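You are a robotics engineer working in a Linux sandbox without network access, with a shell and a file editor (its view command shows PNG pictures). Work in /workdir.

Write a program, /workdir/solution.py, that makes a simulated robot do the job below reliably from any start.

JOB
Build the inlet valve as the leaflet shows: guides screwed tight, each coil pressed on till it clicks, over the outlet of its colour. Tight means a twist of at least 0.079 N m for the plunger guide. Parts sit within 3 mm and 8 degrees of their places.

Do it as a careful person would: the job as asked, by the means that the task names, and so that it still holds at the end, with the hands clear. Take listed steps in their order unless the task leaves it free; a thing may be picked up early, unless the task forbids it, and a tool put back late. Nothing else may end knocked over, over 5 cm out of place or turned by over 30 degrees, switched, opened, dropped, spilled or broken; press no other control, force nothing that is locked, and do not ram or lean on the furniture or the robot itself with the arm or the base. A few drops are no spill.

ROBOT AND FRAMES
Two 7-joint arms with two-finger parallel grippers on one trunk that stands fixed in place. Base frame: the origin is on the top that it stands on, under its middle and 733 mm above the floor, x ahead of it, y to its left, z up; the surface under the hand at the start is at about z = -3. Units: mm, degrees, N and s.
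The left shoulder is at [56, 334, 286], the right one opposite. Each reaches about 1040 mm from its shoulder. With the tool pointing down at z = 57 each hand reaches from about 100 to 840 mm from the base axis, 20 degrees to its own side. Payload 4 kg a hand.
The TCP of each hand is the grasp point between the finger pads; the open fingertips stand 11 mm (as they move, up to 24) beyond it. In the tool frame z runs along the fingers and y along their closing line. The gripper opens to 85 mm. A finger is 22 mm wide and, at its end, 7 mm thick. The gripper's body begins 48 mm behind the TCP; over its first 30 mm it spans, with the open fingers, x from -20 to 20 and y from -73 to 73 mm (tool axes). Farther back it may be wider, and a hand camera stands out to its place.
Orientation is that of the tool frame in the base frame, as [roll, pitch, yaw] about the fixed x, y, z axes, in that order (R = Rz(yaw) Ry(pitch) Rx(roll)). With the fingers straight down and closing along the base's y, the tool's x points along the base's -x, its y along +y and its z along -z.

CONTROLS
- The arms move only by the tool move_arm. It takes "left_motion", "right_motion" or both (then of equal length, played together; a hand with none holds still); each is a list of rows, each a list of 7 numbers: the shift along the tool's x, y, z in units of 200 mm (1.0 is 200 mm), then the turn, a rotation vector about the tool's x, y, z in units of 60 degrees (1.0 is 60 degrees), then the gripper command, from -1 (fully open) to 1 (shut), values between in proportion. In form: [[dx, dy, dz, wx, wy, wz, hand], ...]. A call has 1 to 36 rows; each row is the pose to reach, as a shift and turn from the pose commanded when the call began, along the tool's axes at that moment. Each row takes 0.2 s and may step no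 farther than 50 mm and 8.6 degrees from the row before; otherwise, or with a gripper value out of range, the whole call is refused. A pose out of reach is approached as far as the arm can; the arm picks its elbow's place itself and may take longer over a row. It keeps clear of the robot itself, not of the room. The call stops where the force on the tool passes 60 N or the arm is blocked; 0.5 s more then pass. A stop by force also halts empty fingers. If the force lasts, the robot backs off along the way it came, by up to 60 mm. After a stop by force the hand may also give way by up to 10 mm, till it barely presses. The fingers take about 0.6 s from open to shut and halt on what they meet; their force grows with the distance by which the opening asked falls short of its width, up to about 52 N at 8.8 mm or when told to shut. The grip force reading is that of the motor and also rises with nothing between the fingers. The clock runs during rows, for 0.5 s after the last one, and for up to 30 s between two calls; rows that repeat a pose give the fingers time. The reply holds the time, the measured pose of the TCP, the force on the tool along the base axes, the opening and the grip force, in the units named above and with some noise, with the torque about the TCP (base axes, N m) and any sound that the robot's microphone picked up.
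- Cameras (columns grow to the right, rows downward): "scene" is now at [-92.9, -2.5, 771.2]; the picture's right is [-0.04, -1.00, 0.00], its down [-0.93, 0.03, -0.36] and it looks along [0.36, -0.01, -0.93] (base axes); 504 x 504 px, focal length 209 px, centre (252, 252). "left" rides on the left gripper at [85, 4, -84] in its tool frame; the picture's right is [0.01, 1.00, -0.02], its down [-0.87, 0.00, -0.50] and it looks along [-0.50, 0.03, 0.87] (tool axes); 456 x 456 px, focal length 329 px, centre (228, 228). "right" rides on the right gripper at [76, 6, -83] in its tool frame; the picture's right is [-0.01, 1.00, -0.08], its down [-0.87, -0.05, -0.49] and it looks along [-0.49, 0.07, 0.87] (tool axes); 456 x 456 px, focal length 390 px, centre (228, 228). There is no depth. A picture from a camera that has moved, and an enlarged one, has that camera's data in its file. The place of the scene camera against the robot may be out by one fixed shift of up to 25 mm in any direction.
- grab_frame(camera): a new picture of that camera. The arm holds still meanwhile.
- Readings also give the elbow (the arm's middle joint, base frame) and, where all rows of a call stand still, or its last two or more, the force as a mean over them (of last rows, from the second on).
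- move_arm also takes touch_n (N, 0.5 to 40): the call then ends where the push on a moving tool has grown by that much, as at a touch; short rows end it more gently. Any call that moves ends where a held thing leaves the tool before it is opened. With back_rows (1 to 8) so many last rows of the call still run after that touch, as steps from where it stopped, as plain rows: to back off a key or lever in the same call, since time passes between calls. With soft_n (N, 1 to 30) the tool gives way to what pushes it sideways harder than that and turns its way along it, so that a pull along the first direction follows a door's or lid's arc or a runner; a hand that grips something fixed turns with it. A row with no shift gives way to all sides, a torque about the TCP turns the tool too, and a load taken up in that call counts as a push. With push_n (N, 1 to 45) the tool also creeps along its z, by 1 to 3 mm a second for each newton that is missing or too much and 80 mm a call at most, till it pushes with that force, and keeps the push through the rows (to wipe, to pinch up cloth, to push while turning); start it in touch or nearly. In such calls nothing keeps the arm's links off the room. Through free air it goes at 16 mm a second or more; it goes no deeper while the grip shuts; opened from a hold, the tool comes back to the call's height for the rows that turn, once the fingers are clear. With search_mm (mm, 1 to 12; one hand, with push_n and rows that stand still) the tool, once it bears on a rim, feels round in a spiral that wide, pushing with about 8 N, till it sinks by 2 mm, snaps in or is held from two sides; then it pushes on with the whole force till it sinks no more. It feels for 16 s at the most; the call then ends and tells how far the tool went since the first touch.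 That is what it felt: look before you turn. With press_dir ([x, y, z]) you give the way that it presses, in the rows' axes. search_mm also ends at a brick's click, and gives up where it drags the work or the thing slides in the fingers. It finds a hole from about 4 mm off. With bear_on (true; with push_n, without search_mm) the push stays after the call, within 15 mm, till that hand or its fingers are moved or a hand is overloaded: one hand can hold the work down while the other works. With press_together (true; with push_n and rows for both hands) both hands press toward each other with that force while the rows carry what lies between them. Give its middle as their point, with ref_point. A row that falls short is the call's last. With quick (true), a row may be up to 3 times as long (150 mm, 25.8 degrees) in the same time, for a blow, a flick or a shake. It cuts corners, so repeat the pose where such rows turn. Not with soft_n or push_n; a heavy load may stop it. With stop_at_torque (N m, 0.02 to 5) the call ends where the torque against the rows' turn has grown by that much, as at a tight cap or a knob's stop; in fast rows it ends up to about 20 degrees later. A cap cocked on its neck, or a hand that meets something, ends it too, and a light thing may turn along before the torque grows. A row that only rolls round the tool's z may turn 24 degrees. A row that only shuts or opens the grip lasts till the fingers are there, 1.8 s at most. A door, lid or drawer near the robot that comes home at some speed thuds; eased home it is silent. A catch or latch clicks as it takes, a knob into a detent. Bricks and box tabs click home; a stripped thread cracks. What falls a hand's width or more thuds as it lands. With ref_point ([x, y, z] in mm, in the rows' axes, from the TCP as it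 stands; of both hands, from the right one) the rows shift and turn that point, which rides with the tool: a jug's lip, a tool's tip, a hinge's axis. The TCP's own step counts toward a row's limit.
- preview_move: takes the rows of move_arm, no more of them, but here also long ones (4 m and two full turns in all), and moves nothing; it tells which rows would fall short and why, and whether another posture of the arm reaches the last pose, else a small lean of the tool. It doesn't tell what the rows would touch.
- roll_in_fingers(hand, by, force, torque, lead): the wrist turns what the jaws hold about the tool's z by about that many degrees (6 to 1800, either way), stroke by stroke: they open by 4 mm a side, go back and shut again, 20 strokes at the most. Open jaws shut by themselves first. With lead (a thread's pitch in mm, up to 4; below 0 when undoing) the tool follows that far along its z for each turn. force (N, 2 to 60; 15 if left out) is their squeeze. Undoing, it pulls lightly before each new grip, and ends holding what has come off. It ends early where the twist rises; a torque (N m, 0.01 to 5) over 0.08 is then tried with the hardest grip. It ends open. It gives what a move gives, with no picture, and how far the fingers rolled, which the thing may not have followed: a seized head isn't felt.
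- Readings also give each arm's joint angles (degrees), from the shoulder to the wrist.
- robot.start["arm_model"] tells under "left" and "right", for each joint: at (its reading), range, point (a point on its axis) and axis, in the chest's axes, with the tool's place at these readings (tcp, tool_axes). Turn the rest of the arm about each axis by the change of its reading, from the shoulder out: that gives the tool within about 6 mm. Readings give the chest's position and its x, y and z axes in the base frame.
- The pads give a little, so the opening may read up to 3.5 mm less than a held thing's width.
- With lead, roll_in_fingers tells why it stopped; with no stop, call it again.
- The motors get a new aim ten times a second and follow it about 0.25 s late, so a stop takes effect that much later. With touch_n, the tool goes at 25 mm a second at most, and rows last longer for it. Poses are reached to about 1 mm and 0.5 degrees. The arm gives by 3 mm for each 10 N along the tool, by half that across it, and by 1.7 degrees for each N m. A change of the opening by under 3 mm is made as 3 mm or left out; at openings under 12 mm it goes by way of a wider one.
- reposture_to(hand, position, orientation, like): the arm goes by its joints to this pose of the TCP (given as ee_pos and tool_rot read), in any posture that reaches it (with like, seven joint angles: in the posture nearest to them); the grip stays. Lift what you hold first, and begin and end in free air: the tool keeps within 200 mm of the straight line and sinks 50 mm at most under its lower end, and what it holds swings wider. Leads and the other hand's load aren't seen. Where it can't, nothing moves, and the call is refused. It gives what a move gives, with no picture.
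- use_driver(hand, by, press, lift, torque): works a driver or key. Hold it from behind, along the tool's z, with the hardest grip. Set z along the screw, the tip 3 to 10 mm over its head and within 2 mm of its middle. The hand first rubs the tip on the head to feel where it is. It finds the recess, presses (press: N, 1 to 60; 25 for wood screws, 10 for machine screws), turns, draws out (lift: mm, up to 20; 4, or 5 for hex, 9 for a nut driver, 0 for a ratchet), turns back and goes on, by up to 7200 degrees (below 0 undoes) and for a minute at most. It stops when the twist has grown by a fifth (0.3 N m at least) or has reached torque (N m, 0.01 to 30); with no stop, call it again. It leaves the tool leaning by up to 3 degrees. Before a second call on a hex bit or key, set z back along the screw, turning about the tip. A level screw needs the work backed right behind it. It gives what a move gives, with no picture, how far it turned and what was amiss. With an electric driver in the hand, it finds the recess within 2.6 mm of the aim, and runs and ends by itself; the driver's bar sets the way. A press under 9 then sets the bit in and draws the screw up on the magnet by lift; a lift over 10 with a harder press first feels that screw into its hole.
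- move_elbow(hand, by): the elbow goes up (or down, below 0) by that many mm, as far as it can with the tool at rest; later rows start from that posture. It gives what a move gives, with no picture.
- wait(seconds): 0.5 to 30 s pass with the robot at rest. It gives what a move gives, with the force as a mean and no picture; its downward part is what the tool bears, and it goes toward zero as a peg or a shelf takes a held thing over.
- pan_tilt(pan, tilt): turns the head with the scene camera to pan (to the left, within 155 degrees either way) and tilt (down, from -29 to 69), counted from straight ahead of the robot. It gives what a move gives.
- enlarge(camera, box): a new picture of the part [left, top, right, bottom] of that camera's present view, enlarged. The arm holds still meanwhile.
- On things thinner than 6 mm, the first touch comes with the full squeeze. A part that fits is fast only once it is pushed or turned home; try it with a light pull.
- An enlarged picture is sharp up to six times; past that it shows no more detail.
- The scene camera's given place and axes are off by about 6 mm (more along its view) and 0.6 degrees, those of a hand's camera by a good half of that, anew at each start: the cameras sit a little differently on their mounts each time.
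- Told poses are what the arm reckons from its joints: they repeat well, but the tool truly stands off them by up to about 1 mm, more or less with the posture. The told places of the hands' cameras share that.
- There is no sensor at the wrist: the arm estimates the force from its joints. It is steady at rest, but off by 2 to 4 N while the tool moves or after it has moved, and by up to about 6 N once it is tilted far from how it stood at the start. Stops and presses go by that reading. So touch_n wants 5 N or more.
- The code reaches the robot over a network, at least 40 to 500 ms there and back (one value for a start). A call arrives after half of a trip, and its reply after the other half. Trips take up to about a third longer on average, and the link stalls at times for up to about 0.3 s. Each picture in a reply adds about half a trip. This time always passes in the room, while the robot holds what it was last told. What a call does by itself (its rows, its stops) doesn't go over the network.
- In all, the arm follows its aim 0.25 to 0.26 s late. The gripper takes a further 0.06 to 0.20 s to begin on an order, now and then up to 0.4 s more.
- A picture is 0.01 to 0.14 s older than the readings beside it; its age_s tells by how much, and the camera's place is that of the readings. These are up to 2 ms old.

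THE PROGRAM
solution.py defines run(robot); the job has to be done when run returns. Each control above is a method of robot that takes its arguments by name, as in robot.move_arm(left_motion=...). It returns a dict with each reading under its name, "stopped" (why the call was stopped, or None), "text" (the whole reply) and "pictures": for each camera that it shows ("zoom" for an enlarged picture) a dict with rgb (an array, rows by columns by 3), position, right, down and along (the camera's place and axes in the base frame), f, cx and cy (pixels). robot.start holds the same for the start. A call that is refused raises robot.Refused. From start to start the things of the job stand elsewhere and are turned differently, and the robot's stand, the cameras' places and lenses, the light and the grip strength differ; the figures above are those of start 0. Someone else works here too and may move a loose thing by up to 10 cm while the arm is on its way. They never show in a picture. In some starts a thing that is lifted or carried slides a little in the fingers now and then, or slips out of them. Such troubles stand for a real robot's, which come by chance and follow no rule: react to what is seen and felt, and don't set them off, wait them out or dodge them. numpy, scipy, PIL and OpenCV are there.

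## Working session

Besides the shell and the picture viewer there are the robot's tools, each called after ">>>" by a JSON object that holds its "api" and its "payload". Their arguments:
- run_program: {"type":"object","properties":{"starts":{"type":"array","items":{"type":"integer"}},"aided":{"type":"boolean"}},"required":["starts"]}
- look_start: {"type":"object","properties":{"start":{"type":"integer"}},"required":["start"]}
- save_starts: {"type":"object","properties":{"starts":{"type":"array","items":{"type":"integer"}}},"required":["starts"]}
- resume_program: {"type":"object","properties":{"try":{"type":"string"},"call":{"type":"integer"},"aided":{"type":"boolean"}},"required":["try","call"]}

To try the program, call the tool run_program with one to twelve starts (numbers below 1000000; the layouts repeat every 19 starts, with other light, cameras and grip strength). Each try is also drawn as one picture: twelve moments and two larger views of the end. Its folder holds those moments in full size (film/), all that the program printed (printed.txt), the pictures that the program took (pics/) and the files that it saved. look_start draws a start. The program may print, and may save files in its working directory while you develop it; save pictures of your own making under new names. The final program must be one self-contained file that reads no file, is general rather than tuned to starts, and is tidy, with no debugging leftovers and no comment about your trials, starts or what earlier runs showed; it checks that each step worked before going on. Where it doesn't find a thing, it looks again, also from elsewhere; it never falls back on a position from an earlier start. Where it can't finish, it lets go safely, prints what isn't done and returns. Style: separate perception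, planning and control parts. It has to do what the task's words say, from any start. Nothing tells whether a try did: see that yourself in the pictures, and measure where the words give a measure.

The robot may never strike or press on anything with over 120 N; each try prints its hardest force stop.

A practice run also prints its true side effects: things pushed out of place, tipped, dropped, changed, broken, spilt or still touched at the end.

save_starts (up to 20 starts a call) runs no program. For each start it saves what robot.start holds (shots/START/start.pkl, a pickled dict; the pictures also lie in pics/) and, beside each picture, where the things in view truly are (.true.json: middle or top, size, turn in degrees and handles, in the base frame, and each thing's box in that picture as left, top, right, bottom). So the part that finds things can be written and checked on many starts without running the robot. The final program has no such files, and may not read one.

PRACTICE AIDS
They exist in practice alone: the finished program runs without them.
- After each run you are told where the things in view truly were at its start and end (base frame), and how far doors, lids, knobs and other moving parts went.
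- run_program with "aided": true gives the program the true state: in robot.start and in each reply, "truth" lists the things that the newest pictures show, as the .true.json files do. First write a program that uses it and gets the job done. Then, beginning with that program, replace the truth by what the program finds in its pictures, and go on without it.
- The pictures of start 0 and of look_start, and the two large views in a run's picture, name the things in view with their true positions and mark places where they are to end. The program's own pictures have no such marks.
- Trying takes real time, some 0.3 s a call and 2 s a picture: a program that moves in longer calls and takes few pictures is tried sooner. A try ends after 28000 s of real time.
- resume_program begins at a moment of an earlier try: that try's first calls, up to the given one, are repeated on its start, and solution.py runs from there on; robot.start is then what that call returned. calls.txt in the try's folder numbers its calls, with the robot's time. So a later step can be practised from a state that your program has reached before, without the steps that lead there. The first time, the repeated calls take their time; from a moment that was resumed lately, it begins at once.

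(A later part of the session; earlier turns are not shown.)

```bash
cd /workdir && cat src/c2_find.py src/d_kin.py
```

```text
WORK_LOW, WORK_HIGH = np.array([-260.0, -640.0]), np.array([800.0, 640.0])
HUES = {"red": (-40, 14), "orange": (14, 45), "green": (85, 180), "blue": (180, 265)}
COARSE = dict(reaches=(6.0, 3.0, 1.5, 1.0, 0.7), spacing=2.0)


@dataclass(eq=False)
class Part:
    """A loose part as it was last seen; `tilt` names the face that it rests on."""
    kind: Kind
    colour: str
    pose: Pose
    tilt: float
    score: float

    @property
    def middle(self):
        return self.pose.to_world(self.kind.shell.middle)


def best_of(scored, count=1):
    """The pairs (thing, score) with the highest scores."""
    return sorted(scored, key=lambda item: -item[1])[:count]


def find_fixture(view, model, around, reach, yaws, lean=ORIGIN):
    """Searches the table around a pose for a large thing: by its low edges first, then by all of them."""
    table = around.p[2]
    coarse, fine = (view.levelled(table, scale, WORK_LOW, WORK_HIGH) for scale in (0.3, 0.6))
    for other, at in view.cover:
        coarse.edge_field[coarse.silhouette(other, at, 4)] = 0.0
    guesses = []
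    for yaw in yaws:
        pose = around.nudged((0, 0, 0), yaw * Z) @ lean
        template = coarse.edge_template(model, pose, 3.0, below=table + 60.0)
        guesses += [(pose.shifted(shift), score)
                    for shift, score in coarse.matches(coarse.edge_field, template, pose.p, reach, 4)]
    guesses = [(pose.shifted(shift), score) for pose, _ in best_of(guesses, 60)
               for shift, score in fine.matches(fine.edge_field, fine.edge_template(model, pose, 3.0), pose.p, 20.0)]
    fits = [fit_pose([view], model, pose, (20, 20, 0), (0, 0, 10), **COARSE) for pose, _ in best_of(guesses, 5)]
    return best_of(fits)[0]


def find_near(view, model, pose, reach):
    """The pose in which a fixture appears to a camera whose place is only roughly known."""
    flat = view.levelled(pose.p[2], 0.6, pose.p[:2] - 220.0, pose.p[:2] + 220.0)
    flat.edge_field[~flat.shown] = 0.0
    guesses = [(at.shifted(shift), score) for at in (pose.shifted(rise * Z) for rise in (-12.0, 0.0, 12.0))
               for shift, score in flat.matches(flat.edge_field, flat.edge_template(model, at, 2.0), at.p, reach)]
    fits = [fit_pose([view], model, at, (10, 10, 10), (0.5, 0.5, 3), reaches=(4, 2.5, 1.5, 1, 0.6, 0.4), spacing=1.5)
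            for at, _ in guesses]
    return best_of(fits + [(pose, 0.0)])[0]


def hand_eye(sightings, valve, level=None):
    """The error of a hand camera's told place and the valve's true pose, from views of it in several postures.

    Each sighting is a view and the valve's pose as it appears there; `level` is the table's height, if known.
    """
    spots = [view.outline(VALVE, seen, 10.0)[0] for view, seen in sightings]

    def misses(x):
        error, pose = ORIGIN.nudged(x[:3], x[3:6]), valve.nudged(x[6:9], x[9] * Z)
        out = [x[:6] / (30.0, 30.0, 30.0, 2.0, 2.0, 2.0), [0.0 if level is None else 20.0 * (pose.p[2] - level)]]
        for (view, seen), points in zip(sightings, spots):
            measured = view.camera.to_local(seen.to_world(points))
            expected = (view.told @ error).to_local(pose.to_world(points))
            out.append((expected[:, :2] * measured[:, 2:] / expected[:, 2:] - measured[:, :2]).ravel())
        return np.concatenate(out)

    x = least_squares(misses, np.zeros(10)).x
    return ORIGIN.nudged(x[:3], x[3:6]), valve.nudged(x[6:9], x[9] * Z)


def hues_of(pixels):
    hue, saturation, _ = cv2.cvtColor(np.float32(pixels)[None], cv2.COLOR_RGB2HSV)[0].T
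    return (hue + 60.0) % 360.0 - 60.0, saturation


def colour_of(pixels):
    """The name of the colour that most of these RGB pixels have."""
    hue, saturation = hues_of(pixels)
    strong = saturation > np.where((hue > 85) & (hue < 265), 0.35, 0.55)
    shares = {name: np.mean(strong & (hue > low) & (hue <= high)) for name, (low, high) in HUES.items()}
    name = max(shares, key=shares.get)
    return name if shares[name] > 0.3 else "plain"


def outlet_colours(views, valve):
    """The colour of each seat's outlet collar."""
    patch = Box(COLLAR - (2.0, 3.0, 0.1), COLLAR + (2.0, 3.0, 0.1)).surface(1.0)
    seen = []
    for seat in SEATS:
        points = valve.to_world(seat + patch)
        rgb = np.vstack([view.rgb[tuple(np.int32(view.project(points[view.clear(points)])).T[::-1])]
                         for view in views]).mean(axis=0)
        seen.append(dict(zip(("red", "green", "blue"), rgb / rgb.sum())))
    return max(permutations(COIL.colours), key=lambda order: sum(s[colour] for s, colour in zip(seen, order)))


def standing_out(flat, ground, scale):
    """Which pixels of a level surface differ clearly from the surface's own colour around them."""
    light = np.log(cv2.GaussianBlur(flat.rgb, (0, 0), 0.7 * scale) + 4.0)
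    tones = np.dstack([light.mean(axis=2), -np.diff(light, axis=2)])
    off_centre = norm(np.argwhere(ground) - flat.size[::-1] / 2)
    tones -= np.median(tones[ground][off_centre <= np.percentile(off_centre, 30)], axis=0)
    deviation = 3.0 * norm(tones / (0.6, 0.15, 0.15))
    for _ in range(2):
        plain = ground & (deviation < 3.0)
        if plain.sum() < 50:
            break
        weighted = cv2.resize(np.dstack([tones, np.ones_like(tones[..., 0])]) * plain[..., None], None,
                              fx=0.125, fy=0.125, interpolation=cv2.INTER_AREA)
        around = cv2.resize(cv2.GaussianBlur(weighted, (0, 0), 2.5 * scale), flat.size)
        excess = tones - around[..., :3] / (around[..., 3:] + 1e-4)
        scatter = np.cov(excess[plain][::5].T) + np.diag([0.12, 0.012, 0.015]) ** 2
        deviation = norm(excess @ np.linalg.cholesky(np.linalg.inv(scatter)))
    return ground & (deviation > 6.0)


class PartFinder:
    """Finds the loose parts that a view shows within a rectangle of the table."""
    PATCH, LARGEST = 60.0, 140.0

    def __init__(self, view, scene, low, high, scale):
        self.view, self.scene, self.scale = view, scene, scale
        self.flat = flat = view.levelled(scene.table, scale, low, high)
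        self.free = flat.shown.copy()
        for model, pose in view.cover:
            self.free &= ~flat.silhouette(model, pose, 2.0 * scale)
        self.board, rack = flat.silhouette(BOARD, scene.valve), flat.silhouette(RACK, scene.rack)
        self.odd, self.known = np.zeros_like(self.free), np.zeros_like(self.free)
        for ground in (self.board, ~self.board & ~rack):
            inner = self.free & (cv2.erode(np.uint8(ground), disc(1.5 * scale)) > 0)
            if inner.sum() > 600 * scale ** 2:
                self.odd |= standing_out(flat, inner, scale)
                self.known |= inner
        _, labels, stats, _ = self._blobs(self.odd)
        vast = (stats[:, 2:4].max(axis=1) > self.LARGEST * scale)[labels] & (labels > 0)
        self.known &= cv2.dilate(np.uint8(vast), disc(2 * scale)) == 0
        self.odd &= self.known

    def _blobs(self, mask):
        return cv2.connectedComponentsWithStats(cv2.morphologyEx(np.uint8(mask), cv2.MORPH_OPEN, disc(1.2 * self.scale)))

    def shows(self, points, room, bare=False):
        """Which points are in plain sight, or even on bare ground, with so many mm around them."""
        pixels = self.flat.project(points)
        inside = self.flat.holds(pixels)
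        cols, rows = np.int32(pixels[inside]).T
        depth = cv2.distanceTransform(np.pad(np.uint8(self.known & ~self.odd if bare else self.free), 1), cv2.DIST_L2, 3)
        inside[inside] = depth[rows + 1, cols + 1] > room * self.scale
        return inside

    def parts(self):
        """All that may be a part, each with a score near 1 where it is sure."""
        found, left = self._racked_plungers(), self.odd.copy()
        for part in found:
            left &= ~self.flat.silhouette(part.kind.model, part.pose, 3.0 * self.scale)
        for _ in range(30):
            count, labels, stats, _ = self._blobs(left)
            areas = stats[1:, cv2.CC_STAT_AREA] / self.scale ** 2
            if count < 2 or areas.max() < 20.0:
                break
            taken = blob = labels == areas.argmax() + 1
            for part, score in best_of(self._guesses(blob, left)):
                covered = self.flat.silhouette(part.kind.model, part.pose, 3.0 * self.scale)
                if score > 0.35 and (covered & blob).any():
                    found.append(part)
                    taken = covered
            left &= ~taken
        return found

    def _guesses(self, blob, left):
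        """Resting parts that may account for a blob, or for a piece of it."""
        depth = cv2.distanceTransform(np.uint8(blob), cv2.DIST_L2, 3)
        core = np.argwhere(depth >= 0.6 * depth.max())
        seed = core[norm(core - core.mean(axis=0)).argmin()][::-1]
        half = int(self.PATCH * self.scale)
        patch = self.flat.cropped(seed - half, 2 * half)
        evidence = np.float32(left) - np.float32(self.known & ~self.odd)
        image = np.dstack([patch.edge_field, cv2.getRectSubPix(evidence, patch.size, tuple(seed - 0.5))])
        around = cv2.circle(np.zeros(blob.shape, np.uint8), seed, half // 4, 1, -1) > 0
        colour, area = colour_of(self.flat.rgb[blob & around]), blob.sum() / self.scale ** 2
        for kind, rise in product(KINDS, (0.0, BOARD_TOP) if (self.board & blob).any() else (0.0,)):
            if colour not in kind.colours or area < 0.2 * kind.body.radius * kind.length:
                continue
            level = self.scene.table + rise
            aim = self.flat.on_plane(seed, level + min(kind.length / 2, kind.body.radius))
            for tilt, spin in kind.rests:
                for yaw in range(0, 360, 15) if tilt % 180 or kind.terminals else (0,):
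                    pose = kind.resting(*aim[:2], level, yaw, tilt, spin)
                    for shift, score in patch.matches(image, self._template(patch, kind.model, pose), aim, 18.0):
                        score -= 0.05 * (tilt > 135)
                        if self.scene.over_board(aim + shift) == bool(rise):
                            yield Part(kind, colour, pose.shifted(shift), tilt, score), score

    def _template(self, patch, model, pose):
        inside = patch.silhouette(model, pose)
        grown = [cv2.dilate(np.uint8(inside), disc(mm * self.scale)) > 0 for mm in (1.5, 4.5)]
        rim = grown[1] & ~grown[0]
        region = inside / max(inside.sum(), 1) * 0.4 - rim / max(rim.sum(), 1) * 0.3
        return np.dstack([0.5 * patch.edge_template(model, pose, 1.5), np.float32(region)])

    def _racked_plungers(self):
        """Plungers that stand in the rack or on it, found by their edges alone."""
        rack, view = self.scene.rack, View(self.view.rgb, self.view.camera, self.view.f, self.view.centre)
        view.cover = self.view.cover + [(RACK, rack)]
        guesses = []
        for y in range(-64, 65, 16):
            pose = Pose(rack.to_world((0.0, y, RACK_FLOOR)))
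            if view.clear(pose.to_world([(0, 0, 10), (0, 0, 26)])).all():
                template = view.edge_template(PLUNGER.model, pose, 0.8)
                guesses += [(pose.shifted(shift), score)
                            for shift, score in view.matches(view.edge_field, template, pose.p, 10.0)]
        found = []
        for pose, _ in best_of(guesses, 6):
            pose, share = fit_pose([view], PLUNGER.model, pose, (2, 2, 0.3), (1, 1, 0))
            if share > 0.55 and all(norm(pose.p - part.pose.p) > 6.0 for part in found):
                found.append(Part(PLUNGER, "plain", pose, 0.0, 0.3 + share))
        return found


def refine_resting(views, part):
    """The exact pose of a part on the table, and the share of its edges that show there."""
    kind, frame = part.kind, part.pose.R
    spin = 10.0 if kind.terminals else 0.0
    if part.tilt % 180:
        frame, tight, loose = turn(Z, Pose(ORIGIN.p, frame[:, ::-1]).yaw), (0.0, 1.0, 10.0), (0.0, 15.0, 15.0)
    else:
        tight, loose = (0.5, 0.5, spin), (6.0, 6.0, spin)
    reaches = (3.0, 2.0, 1.2, 0.7, 0.4, 0.3)
    level = fit_pose(views, kind.model, part.pose, (4, 4, 0.15), tight, frame, reaches)
    leaning = fit_pose(views, kind.model, level[0], (4, 4, 3.0), loose, frame, reaches)
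    return leaning if leaning[1] > level[1] + 0.12 else level


def refine_held(views, kind, pose, tool):
    """The exact pose of a part between the fingers, and the share of its edges that show there."""
    spin = 3.0 if kind.terminals else 0.0
    firm = fit_pose(views, kind.model, pose, (0.6, 0.3, 0.4), (1.0, 2.0, spin), tool.R)
    starts = [pose.shifted(tool.R @ (x, 0, z)) for x, z in ((0, 0), (3, 0), (-3, 0), (0, 5), (0, -5))]
    slid = best_of([fit_pose(views, kind.model, start, (3, 0.3, 3), (2.0, 12.0, 3 * spin), tool.R,
                             (3.0, 2.0, 1.2, 0.7, 0.4, 0.3)) for start in starts[:1 if firm[1] > 0.7 else None]])[0]
    return slid if slid[1] > firm[1] + 0.1 else firm


class Scene:
    """What is known of the table and of the things on it."""
    SURE = 0.62

    def __init__(self, valve, leaflet):
        self.valve, self.leaflet, self.rack = valve, leaflet, None
        self.fitted, self.loose, self.hints = {}, [], []
        self.bare, self.unseen = np.empty((0, 3)), np.empty((0, 3))
        self.manifold, self.assembly = MANIFOLD, VALVE

    @property
    def table(self):
        return self.valve.p[2]

    def over_board(self, point):
        return BOARD.distance(self.valve.to_local(point) * (1, 1, 0) + Z) < 0.0

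    def note_fitted(self, step, height):
        self.fitted[step] = [shape.moved(step.place + height * Z) for shape in step.kind.model.shapes]
        self.manifold = Model(*MANIFOLD.shapes, *(shape for shapes in self.fitted.values() for shape in shapes))
        self.assembly = Model(*BOARD.shapes, *self.manifold.shapes)

    def tall_things(self):
        return [(self.manifold, self.valve), (LEAFLET_BULK, self.leaflet), (MAST, ORIGIN)]

    def things(self, but=None):
        fixed = [(BOARD, self.valve), (WALL, self.leaflet @ LEAFLET_LEAN.inverse())]
        fixed += [(RACK, self.rack)] if self.rack else []
        return self.tall_things() + fixed + [(part.kind.model, part.pose) for part in self.loose if part is not but]

    def take_in(self, finder):
        """Replaces what was believed to lie in the finder's sight by what it sees there."""
        found = finder.parts()
        sure = [part for part in found if part.score >= self.SURE]
        self.hints += [part.middle for part in found if part.score < self.SURE]
        self.loose = sure + [old for old in self.loose
                             if not finder.shows(old.middle[None], old.kind.model.radius)[0]
                             and all(norm(old.middle - new.middle) > 12.0 for new in sure)]
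        self.unseen = self.unseen[~finder.shows(self.unseen, 10.0)]

    def wanted(self, step):
        return [part for part in self.loose if part.kind is step.kind and part.colour == step.colour]


# ======================================================================== planning


class Kinematics:
    """One arm as a chain of seven joints. Works on many postures at a time."""
    RADII = (68.0, 52.0, 46.0)

    def __init__(self, start, side):
        model = start["arm_model"][side]
        chest = Pose(np.array(start["chest position"], float), np.array(start["chest axes"], float).T)
        self.low, self.high = np.array(model["range"], float).T
        self.at = np.array(model["at"], float)
        self.points = chest.to_world(model["point"])
        self.axes = unit(np.array(model["axis"]) @ chest.R.T)
        self.rest = Pose(chest.to_world(model["tcp"]), Rotation.from_matrix(
            chest.R @ np.array(model["tool_axes"], float).T).as_matrix())
        points, axes, tcp, tool = (a[0] for a in self.forward(np.zeros((1, 7))))
        self.base = points[0] * [1, 1, 0]
        self.shoulder = np.array([*points[0, :2], points[1, 2]])
        self.upper, self.fore = points[3, 2] - points[1, 2], points[5, 2] - points[3, 2]
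        self.hand = tcp[2] - points[5, 2]
        self.signs = np.sign([axes[i, 1 if i % 2 else 2] for i in range(7)])
        self.upright_tool = tool
        self.pedestal = Model(Box(self.base - (58, 56, 10), self.base + (56, 56, 8)), Rod(self.base, self.shoulder, 52.0),
                              Box(self.base + (-55, 0, 0), self.base + (-15, 70 * np.sign(self.base[1]), 50)))

    def forward(self, q):
        """Joint points, joint axes, TCP and tool axes for postures q (n by 7)."""
        R, t = np.tile(np.eye(3), (len(q), 1, 1)), np.zeros((len(q), 3))
        points, axes = [], []
        for i in range(7):
            points.append(R @ self.points[i] + t)
            axes.append(R @ self.axes[i])
            R = R @ turn(self.axes[i], q[:, i] - self.at[i])
            t = points[-1] - R @ self.points[i]
        return np.stack(points, 1), np.stack(axes, 1), R @ self.rest.p + t, R @ self.rest.R

    def tool(self, q):
        _, _, p, R = self.forward(np.asarray(q, float)[None])
        return Pose(p[0], R[0])

    def bulk(self, q):
        """The arm's base and links at a posture, as a model in the base frame."""
        points, _, tcp, tool = (a[0] for a in self.forward(np.asarray(q, float)[None]))
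        ends = self.shoulder, points[3], points[5], tcp - 150.0 * tool[:, 2]
        return Model(*self.pedestal.shapes, *[Rod(a, b, r) for a, b, r in zip(ends, ends[1:], self.RADII)])

    def follow(self, q, p, R, steps=4):
        """The postures nearest to q that put the tool at (p, R), and whether each does."""
        q = np.array(q, float)
        for step in range(steps + 1):
            points, axes, tcp, tool = self.forward(q)
            miss = np.hstack([(p - tcp) / 300.0, np.radians(to_rotvec(R @ tool.transpose(0, 2, 1)))])
            if step == steps:
                return q, norm(miss) < 0.003
            J = np.concatenate([np.cross(axes, tcp[:, None] - points) / 300.0, axes], 2)
            dq = J @ np.linalg.solve(J.transpose(0, 2, 1) @ J + 1e-4 * np.eye(6), miss[..., None])
            q += np.clip(np.degrees(dq[..., 0]), -20.0, 20.0)

    def solve(self, p, R, swivel, flip):
        """Postures for tool poses (p, R), with the elbow swivelled from its highest place."""
        reach = p - self.hand * R[:, :, 2] - self.shoulder
        length, along = norm(reach)[:, None], unit(reach)
        foot = np.minimum((self.upper ** 2 - self.fore ** 2 + length ** 2) / (2 * length), self.upper - 1.0)
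        up = unit(Z - along * along[:, 2:])
        a = np.radians(swivel)[:, None]
        elbow = foot * along + np.sqrt(self.upper ** 2 - foot ** 2) * (np.cos(a) * up + np.sin(a) * np.cross(along, up))
        upper, fore = unit(elbow), unit(reach - elbow)
        hinge = unit(np.cross(upper, fore))
        frames = [np.stack([np.cross(hinge, link), hinge, link], 2) for link in (upper, fore)]
        wrist = frames[1].transpose(0, 2, 1) @ R @ self.upright_tool.T
        leans_back = np.sum(upper[:, :2] * along[:, :2], axis=1) < 0
        angles = np.column_stack([self._zyz(frames[0], leans_back), angle_between(upper, fore), self._zyz(wrist, flip)])
        q, reached = self.follow(wrap(angles * self.signs), p, R)
        return wrap(q), reached

    def hanging(self, heading, radius, height):
        """The plain posture with the tool pointing down, at a heading and a distance from the arm's base."""
        R = turn(Z, heading)
        return self.solve((self.base + R @ (radius, 0.0, height))[None], (R @ DOWN)[None], [0.0], False)[0][0]

    @staticmethod
    def _zyz(M, flip):
        s = np.where(flip, -1.0, 1.0)
        return np.degrees(np.column_stack([np.arctan2(s * M[:, 1, 2], s * M[:, 0, 2]),
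                                           s * np.arccos(np.clip(M[:, 2, 2], -1, 1)),
                                           np.arctan2(s * M[:, 2, 1], -s * M[:, 2, 0])]))

    def margin(self, q):
        """Degrees left to the nearest joint limit."""
        return np.minimum(q - self.low, self.high - q).min(axis=-1)
```

```bash
cd /workdir && cat src/d2_plan.py src/e_ctrl.py
```

```text
WIDE_OPEN = 85.0
STAND_OFF = 110.0


@dataclass(eq=False)
class Option:
    """A pose for the tool, reached in a straight line from a waiting pose `back` from it."""
    tool: Pose
    cost: float = 0.0
    back: np.ndarray = field(default_factory=lambda: np.zeros(3))
    closed: float = WIDE_OPEN
    opening: float = WIDE_OPEN

    @property
    def waiting(self):
        return self.tool.shifted(self.back)


@dataclass(eq=False)
class Plan:
    """An option with the arm that takes it and that arm's posture at the waiting pose."""
    arm: "Arm"
    option: Option
    joints: np.ndarray
    cost: float


def pinches(tips, R, width, cost):
    """Options that bring the fingertips to a point, with more or less room beside the part."""
    for spare, dearer in ((14.0, 0.0), (6.0, 0.7)):
        yield Option(Pose(tips - fingertip(width) * R[:, 2], R), cost + dearer, -STAND_OFF * R[:, 2], width, width + spare)


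def end_grasps(kind, pose, by_foot=False, leans=(0, 15, -15, 30, -30, 45, -45)):
    """Grasps along a part's axis: over its top, or over its foot."""
    spins = [side + off for side in (0, 180) for off in (0, 15, -15, 30, -30)] if kind.terminals else range(0, 360, 15)
    width, height = (kind.foot_width, kind.waist - 4.0) if by_foot else (kind.width, kind.hold + 4.0)
    shallower = -kind.waist / 3 if by_foot else (kind.length - kind.hold) / 3
    for spin, lean, shallow, aside in product(spins, leans, (0, 1), (0.0, 4.0, -4.0)):
        R = turn(Z, spin) @ turn(Y, lean) @ (np.eye(3) if by_foot else DOWN)
        cost = (abs(lean) + 30 * (abs(lean) > 15)) / 7.0 + 1.5 * shallow + abs(aside) / 3.0
        cost += abs(wrap(2.0 * spin)) / 40.0 * bool(kind.terminals)
        tips = (height + shallow * shallower) * Z + R @ (aside, 0.0, 4.0)
        yield from pinches(pose.to_world(tips), pose.R @ R, width, cost)


def side_grasps(kind, pose):
    """Grasps across the foot of a lying part, which leave its top free for the other hand."""
    across = unit(np.cross(pose.axis, Z))
    frame = np.column_stack([pose.axis, across, np.cross(pose.axis, across)])
    for roll, pitch, half_turn, depth in product((0, 10, -10, 20, -20, 32, -32), (0, 13, -13, 26, -26, 40, -40),
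                                                 (0, 180), (0.65, 0.45, 0.3)):
        R = frame @ turn(X, roll) @ turn(Y, pitch) @ turn(Z, half_turn)
        tips = pose.p + (kind.waist - 11.0) * pose.axis + depth * kind.foot_width / 2 * R[:, 2]
        cost = angle_between(R[:, 2], -Z) / 20.0 + abs(pitch) / 15.0 + 5.0 * (0.65 - depth)
        yield from pinches(tips, R, kind.foot_width, cost)


def grasps(part):
    if part.tilt == 0 or part.tilt > 135:
        return end_grasps(part.kind, part.pose, by_foot=part.tilt > 0)
    return side_grasps(part.kind, part.pose)


def placings(held, targets, rise):
    """Options that lower a held part onto each of the poses `targets`."""
    return [Option(target @ held.grip.inverse(), 0.0, rise * Z, held.width, held.width + 8.0) for target in targets]


def presentations(held, side):
    """Options that hold a part out in free air with its top toward the other hand, on the `side` (sign of y)."""
    for x, y, heading, rise in product((260, 330, 400, 470), (-90, 0, 90), (0, 30, -30, 60, -60), (0, 20, 40, 60)):
        axis = turn(Z, 90.0 * side + heading) @ turn(Y, -rise) @ X
        R = swing(held.grip.axis, axis)
        aside = [v - axis * (v @ axis) for v in (R[:, 2], -Z)]
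        if norm(aside[0]) > 0.2:
            R = turn(axis, np.degrees(np.arctan2(np.cross(*aside) @ axis, np.dot(*aside)))) @ R
        cost = (angle_between(R[:, 2], -Z) ** 2 + (90.0 - rise) ** 2 + heading ** 2) / 1000.0 + np.hypot(x - 380, y) / 100.0
        yield Option(Pose(np.array([x, y, 170.0]) - R @ held.grip.p, R), cost, -70.0 * R[:, 2], held.width, held.width + 8.0)


def viewpoints(point, distance, things):
    """Options from which a hand's camera has a clear sight of a point."""
    for yaw, lean in product(range(0, 360, 20), (0, -15, -30, -45, -60, 15)):
        R = turn(Z, yaw) @ turn(Y, lean) @ DOWN
        eye = point - R @ turn(Y, -22.0) @ (distance * Z)
        if not any(model.hides(at.to_local([point + 8.0 * Z]), at.to_local(eye))[0] for model, at in things):
            yield Option(Pose(eye - R @ (80.0, 5.0, -84.0), R), abs(lean + 10) / 25.0)


@lru_cache
def hand_points(closed, opening):
    """Points all over the hand for a range of openings, and the room that each needs around it."""
    boxes = list(enumerate(hand_model(opening).shapes)) + list(enumerate(hand_model(closed).shapes))[:2]
    grain = [(4.5, 0.0)] * 2 + [(7.0, 0.0)] * 2 + [(13.0, 3.0)] * 2 + [(17.0, 7.0)] * 7
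    points = [box.surface(grain[i][0]) for i, box in boxes]
    return np.vstack(points), np.concatenate([np.full(len(p), grain[i][1]) for p, (i, _) in zip(points, boxes)])


class Planner:
    """Chooses among options and finds ways between postures that keep clear of everything."""
    SWIVELS = np.array([0.0, 25.0, -25.0, 50.0, -50.0, 80.0, -80.0])
    TRAVEL_HEIGHT, FAR = 230.0, 40.0

    def __init__(self, scene, arms):
        self.scene, self.arms = scene, arms
        self.failed = []

    def other(self, arm):
        return self.arms[arm is self.arms[0]]

    def gaps(self, points, room, things):
        """The least gap between each set of points and the things, after the room that the points need."""
        room = np.broadcast_to(room, points.shape[:-1])
        gaps = np.where(points[..., 2] - room > self.scene.table + 0.5, self.FAR, 0.0)
        extent = Box(points.reshape(-1, 3).min(axis=0), points.reshape(-1, 3).max(axis=0))
        for model, pose in things:
            if extent.distance(pose.to_world(model.middle)) < model.radius + room.max() + self.FAR:
                local = pose.to_local(points)
                near = model.bounds.distance(local) - room < self.FAR
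                if near.any():
                    gaps[near] = np.minimum(gaps[near], model.distance(local[near]) - room[near])
        return gaps.min(axis=-1)

    def link_gaps(self, arm, q, things):
        points, _, tcp, tool = arm.chain.forward(q)
        ends = (arm.chain.shoulder + points[:, 3]) / 2, points[:, 3], points[:, 5], tcp - 175.0 * tool[..., 2]
        line = np.concatenate([np.linspace(a, b, 7, axis=1) for a, b in zip(ends, ends[1:])], axis=1)
        return self.gaps(line, np.repeat(arm.chain.RADII, 7), things)

    def is_clear(self, arm, q, least):
        """Whether the whole arm, with what it holds, keeps a gap in all of these postures."""
        things = self.scene.things() + self.other(arm).bulk() + [(arm.chain.pedestal, ORIGIN)]
        points, room = hand_points(*[round(arm.opening)] * 2)
        points, room = points[::3], room[::3]
        if arm.held:
            load = arm.held.grip.to_world(arm.held.part.kind.model.bounds.corners)
            points, room = np.vstack([points, load]), np.append(room, np.zeros(len(load)))
        _, _, tcp, tool = arm.chain.forward(q)
        hand = tcp[:, None] + points @ tool.transpose(0, 2, 1)
        return min(self.gaps(hand, room, things).min(), self.link_gaps(arm, q, things).min(),
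                   hand[..., 2].min() - self.scene.table - 30.0) >= least

    def plans(self, options, arms, but=None, beside=None, least=1.0):
        """Yields workable plans, the better ones first. `but` is the part to be gripped, and `beside` the other
        arm's bulk where that arm is not parked."""
        options, ready = sorted(options, key=lambda option: option.cost), []
        for first in range(0, len(options), 48):
            batch = options[first:first + 48]
            things = self.scene.things(but) + (beside or [])
            gaps = np.array([self._hand_gap(option, things) for option in batch])
            for arm in arms if gaps.max() >= least else ():
                ready += self._postures(arm, [o for o, gap in zip(batch, gaps) if gap >= least],
                                        gaps[gaps >= least], things)
            ready.sort(key=lambda plan: plan.cost)
            while ready and (first + 48 >= len(options) or ready[0].cost < batch[-1].cost + 2.5):
                yield ready.pop(0)

    def best(self, options, arms, **details):
        return next(self.plans(options, arms, **details), None)

    def _hand_gap(self, option, things):
        points, room = hand_points(round(option.closed), round(option.opening))
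        shares = np.array([0.0, 0.15, 0.5, 1.0][:4 if option.back.any() else 1])
        swept = option.tool.to_world(points) + shares[:, None, None] * option.back
        return self.gaps(swept, room, things + [(arm.chain.pedestal, ORIGIN) for arm in self.arms]).min()

    def _postures(self, arm, options, gaps, things):
        """For each option that the arm can take, the plan with its best posture."""
        index, swivel, flip = (a.ravel() for a in np.meshgrid(range(len(options)), self.SWIVELS, (False, True)))
        p, R, back = (np.array(a)[index] for a in zip(*((o.tool.p, o.tool.R, o.back) for o in options)))
        q, works = arm.chain.solve(p, R, swivel, flip)
        margin, room = np.inf, np.inf
        for share in (0.0, 0.5, 1.0):
            q, reached = arm.chain.follow(q, p + share * back, R)
            works, margin = works & reached, np.minimum(margin, arm.chain.margin(q))
            room = np.minimum(room, self.link_gaps(arm, q, things + [(arm.chain.pedestal, ORIGIN)]))
        cost = np.array([o.cost + self._failures(arm, o) for o in options]) + np.maximum(6.0 - gaps, 0.0) * 0.6
        cost = (cost[index] + (swivel / 40.0) ** 2 + np.maximum(20.0 - margin, 0.0) / 8.0 + (self.FAR - room) / 15.0
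                + np.abs(q - arm.joints).max(axis=1) / 150.0)
        best = {index[i]: i for i in np.argsort(-cost) if works[i] and margin[i] > 4.0 and room[i] > 8.0}
        return [Plan(arm, options[k], q[i], cost[i]) for k, i in best.items()]

    def _failures(self, arm, option):
        return sum(4.0 for plan in self.failed if plan.arm is arm
                   and norm(plan.option.tool.p - option.tool.p) < 15.0 and plan.option.tool.turn_to(option.tool) < 20.0)

    def trace(self, arm, q, start, goal):
        """The postures on a straight line of the tool, for as long as the arm can follow it."""
        postures = [q]
        for share in np.linspace(0, 1, 2 + int(max(norm(goal.p - start.p) / 25.0, start.turn_to(goal) / 8.0)))[1:]:
            pose = start.toward(goal, share)
            q, reached = arm.chain.follow(postures[-1][None], pose.p, pose.R, 3)
            if not reached[0] or arm.chain.margin(q)[0] < 3.0:
                break
            postures.append(q[0])
        return np.array(postures)

    def arrival(self, plan):
        return self.trace(plan.arm, plan.joints, plan.option.waiting, plan.option.tool)[-1]

    def can_go_straight(self, plan):
        arm, goal = plan.arm, plan.option.waiting
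        postures = self.trace(arm, arm.joints, arm.tool, goal)
        end = arm.chain.tool(postures[-1])
        return (norm(end.p - goal.p) < 2.0 and end.turn_to(goal) < 1.0
                and np.abs(postures[-1] - plan.joints).max() < 45.0 and self.is_clear(arm, postures[1:], 5.0))

    def raised(self, arm, q):
        """The posture after lifting the tool as far toward the travelling height as it will go."""
        tool = arm.chain.tool(q)
        postures = self.trace(arm, q, tool, tool.shifted(max(self.TRAVEL_HEIGHT - tool.p[2], 0.0) * Z))
        return next((postures[n] for n in range(len(postures) - 1, 0, -1)
                     if self.is_clear(arm, postures[1:n + 1], 3.0)), q)

    def route(self, arm, goal):
        """Postures through which the arm can go by its joints to the goal, or None."""
        nodes = np.array([arm.joints, goal, *self._hubs(arm, goal)])
        cost = np.abs(nodes[:, None] - nodes).max(axis=2) + 15.0
        for _ in range(150):
            _, before = dijkstra(cost, indices=0, return_predecessors=True)
            if before[1] < 0:
                break
            path = [1]
            while path[0]:
                path.insert(0, before[path[0]])
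            blocked = next(((a, b) for a, b in zip(path, path[1:]) if not self._can_swing(arm, nodes[a], nodes[b])), None)
            if not blocked:
                return [q for a, b in zip(path, path[1:]) for q in self._legs(arm, nodes[a], nodes[b])]
            cost[blocked] = cost[blocked[::-1]] = np.inf
        return None

    def _hubs(self, arm, goal):
        """High postures around the arm's base, with the wrist as it is at either end of the way."""
        for heading, (radius, height) in product(range(-135, 136, 45), ((290, 400), (430, 380))):
            q = arm.chain.hanging(heading, radius, height)
            for end in (arm.joints, goal):
                wrist = np.append(q[4:6], end[6]) if end[5] * q[5] > 0 else end[4:]
                if self.is_clear(arm, np.append(q[:4], wrist)[None], 20.0):
                    yield np.append(q[:4], wrist)

    def _can_swing(self, arm, a, b):
        postures = np.linspace(a, b, 3 + int(np.abs(b - a).max() / 4.0))
        return self.is_clear(arm, postures, 3.0) and self.is_clear(arm, postures[1 + len(postures) // 8:][:-1], 12.0)

    def _legs(self, arm, a, b):
        """A swing cut into legs on which the tool stays near the straight line."""
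        tcp = arm.chain.forward(np.linspace(a, b, 9))[2]
        if Rod(tcp[0], tcp[-1] + 0.1).distance(tcp).max() < 120.0 and tcp[:, 2].min() > tcp[::8, 2].min() - 30.0:
            return [b]
        return self._legs(arm, a, (a + b) / 2) + self._legs(arm, (a + b) / 2, b)


# ======================================================================== control


class Setback(Exception):
    """Something went wrong that may be tried again."""


class Link:
    """The line to the robot, with its latest readings and all that it has heard."""

    def __init__(self, robot):
        self.robot, self.readings, self.sounds = robot, dict(robot.start), []

    def call(self, control, **arguments):
        try:
            reply = getattr(self.robot, control)(**arguments)
        except self.robot.Refused as refusal:
            raise Setback(f"{control} was refused: {refusal}") from None
        self.readings.update(reply)
        if reply.get("heard"):
            self.sounds.append(str(reply["heard"]))
        return reply

    def picture(self, camera, box=None):
        if box is None:
            return self.call("grab_frame", camera=camera)["pictures"][camera]
        return self.call("enlarge", camera=camera, box=[int(edge) for edge in box])["pictures"]["zoom"]

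    def table_picture(self):
        """The scene camera's view of the table, put together from enlarged tiles."""
        whole = View.of(self.picture("scene"))
        corners = whole.project([(x, y, 0.0) for x in (-170, 720) for y in (-540, 540)])
        low, high, side = corners.min(axis=0), corners.max(axis=0), round(whole.size[0] * whole.f / 1100.0)
        counts = np.minimum(np.ceil((high - low) / side - 0.2).astype(int), whole.size // side)
        left, top = np.clip(np.rint((low + high - counts * side) / 2), 0, whole.size - counts * side)
        tiles = [[self.picture("scene", np.array([left, top] * 2) + side * np.array([i, j, i + 1, j + 1]))
                  for i in range(counts[0])] for j in range(counts[1])]
        return dict(tiles[0][0], rgb=np.vstack([np.hstack([tile["rgb"] for tile in row]) for row in tiles]))


@dataclass
class Held:
    """A part between the fingers: its pose in the tool frame and its width there."""
    part: Part
    grip: Pose
    width: float


class Arm:
    """One arm with its hand and its camera."""

    def __init__(self, link, side):
        self.link, self.side, self.chain = link, side, Kinematics(link.readings, side)
        self.bias, self.camera_error = np.zeros(3), ORIGIN
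        self.asked, self.held = WIDE_OPEN, None
        self.parking = self.chain.hanging(105.0 * np.sign(self.chain.base[1]), 290.0, 400.0)

    def _reading(self, name):
        return np.array(self.link.readings[f"{self.side}_{name}"], float)

    @property
    def tool(self):
        return Pose(self._reading("ee_pos") + self.bias,
                    Rotation.from_euler("xyz", self._reading("tool_rot"), degrees=True).as_matrix())

    @property
    def joints(self):
        return self._reading("joint angles")

    @property
    def opening(self):
        return float(self._reading("opening"))

    @property
    def load(self):
        """The pose of the held part."""
        return self.tool @ self.held.grip

    @property
    def is_parked(self):
        return np.abs(self.joints - self.parking)[:4].max() < 15.0

    def bulk(self, q=None):
        tool = self.tool if q is None else self.chain.tool(q)
        return [(self.chain.bulk(self.joints if q is None else q), ORIGIN), (hand_model(round(self.opening)), tool)]

    def is_holding(self):
        return self.held is not None and self.opening > self.asked + 0.35 * self.held.part.kind.squeeze

    def _row(self, pose):
        tool = self.tool
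        return [*(tool.to_local(pose.p) / 200.0).tolist(), *(to_rotvec(tool.R.T @ pose.R) / 60.0).tolist(),
                1.0 - 2.0 * self.asked / WIDE_OPEN]

    def _play(self, poses, **options):
        stopped = self.link.call("move_arm", **{f"{self.side}_motion": [self._row(p) for p in poses]}, **options)["stopped"]
        if self.held and not self.is_holding():
            name, self.held = self.held.part.kind.name, None
            raise Setback(f"the {name} is no longer in the fingers")
        return stopped

    def _line(self, goal, step):
        start = self.tool
        count = np.ceil(max(norm(goal.p - start.p) / step, start.turn_to(goal) / 8.0))
        return [start.toward(goal, share) for share in np.linspace(0, 1, int(np.clip(count, 1, 36)) + 1)[1:]]

    def move(self, goal, step=45.0):
        """Moves the tool in a straight line through free air."""
        stopped = self._play(self._line(goal, step))
        if stopped or norm(self.tool.p - goal.p) > 8.0:
            raise Setback(f"the {self.side} hand fell short: {stopped or 'out of reach'}")

    def feel(self, goal, force=5.0, step=1.0):
        """Moves the tool slowly toward a pose, and tells whether it touched something on the way."""
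        return self._play(self._line(goal, step), touch_n=force) is not None

    def press(self, force, **options):
        """Presses straight down."""
        self._play([self.tool] * 5, push_n=force, press_dir=(self.tool.R.T @ -Z).tolist(), **options)

    def set_opening(self, opening):
        self.asked = float(np.clip(opening, 0.0, WIDE_OPEN))
        self._play([self.tool])

    def take(self, part, width):
        """Shuts the fingers on a part."""
        self.set_opening(width - part.kind.squeeze)
        self.held = Held(part, self.tool.inverse() @ part.pose, width)
        if not self.is_holding() or self.opening > width + 3.0:
            self.let_go()
            raise Setback(f"the grip on the {part.kind.name} failed")

    def let_go(self):
        self.held = None
        self.set_opening(self.opening + 8.0)

    def reaches(self, *poses):
        return "every row is in reach" in self.link.call(
            "preview_move", **{f"{self.side}_motion": [self._row(pose) for pose in poses]})

    def reposture(self, q):
        tool = self.chain.tool(q)
        stopped = self.link.call("reposture_to", hand=self.side, position=tool.p.tolist(), like=q.tolist(),
                                 orientation=Rotation.from_matrix(tool.R).as_euler("xyz", degrees=True).tolist())["stopped"]
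        if self.held and not self.is_holding():
            name, self.held = self.held.part.kind.name, None
            raise Setback(f"the {name} is no longer in the fingers")
        if stopped:
            raise Setback(f"the {self.side} arm was stopped: {stopped}")

    def look(self, cover=(), point=None, around=30.0):
        """The camera's whole view and, where a point is given, an enlarged one of its surroundings."""
        views = [self._view(self.link.picture(self.side), cover)]
        if point is not None:
            whole = views[0]
            half = min(around * whole.pixels_per_mm(point), whole.size[0] / 2)
            centre = np.clip(whole.project(point), half, whole.size - half)
            corner = np.floor(centre - half)
            views.append(self._view(self.link.picture(self.side, [*corner, *(corner + np.floor(2 * half))]), cover))
        return views

    def _view(self, picture, cover):
        view = View.of(picture)
        view.told = view.told.shifted(self.bias)
        view.camera = view.told @ self.camera_error
        view.cover = [(hand_model(round(self.opening), False), self.tool), *cover]
        return view


class Driver:
    """Brings the arms to the poses that the planner chose."""

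    def __init__(self, planner):
        self.planner = planner

    def go(self, plan):
        """Takes the plan's arm to its waiting pose; the other arm makes way unless it holds a part."""
        arm, option, other = plan.arm, plan.option, self.planner.other(plan.arm)
        if not other.held:
            self.park(other)
        try:
            if not (self.planner.can_go_straight(plan) and arm.reaches(option.waiting, option.tool)):
                self._swing(arm, self.planner.raised(arm, plan.joints))
                if not arm.reaches(option.waiting, option.tool):
                    raise Setback(f"the {arm.side} hand cannot reach its goal")
            arm.move(option.waiting)
        except Setback:
            self.planner.failed.append(plan)
            raise

    def park(self, arm):
        if not arm.is_parked:
            self._swing(arm, np.append(arm.parking[:6], np.clip(arm.joints[6], -120.0, 120.0)))

    def _swing(self, arm, goal):
        rise = arm.chain.tool(self.planner.raised(arm, arm.joints)).p - arm.chain.tool(arm.joints).p
        if rise[2] > 5.0:
            arm.move(arm.tool.shifted(rise))
        route = self.planner.route(arm, goal)
        if route is None:
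            raise Setback(f"there is no free way for the {arm.side} arm")
        for q in route:
            arm.reposture(q)


def tuck_away(arm):
    """Parks an arm before the scene is known: high up, and swinging close to its base."""
    if arm.tool.p[2] < 380.0:
        arm.move(arm.tool.shifted((390.0 - arm.tool.p[2]) * Z))
    for share in (0.0, 0.5, 1.0):
        arm.reposture(np.append(share * arm.parking[0], arm.parking[1:]))
```

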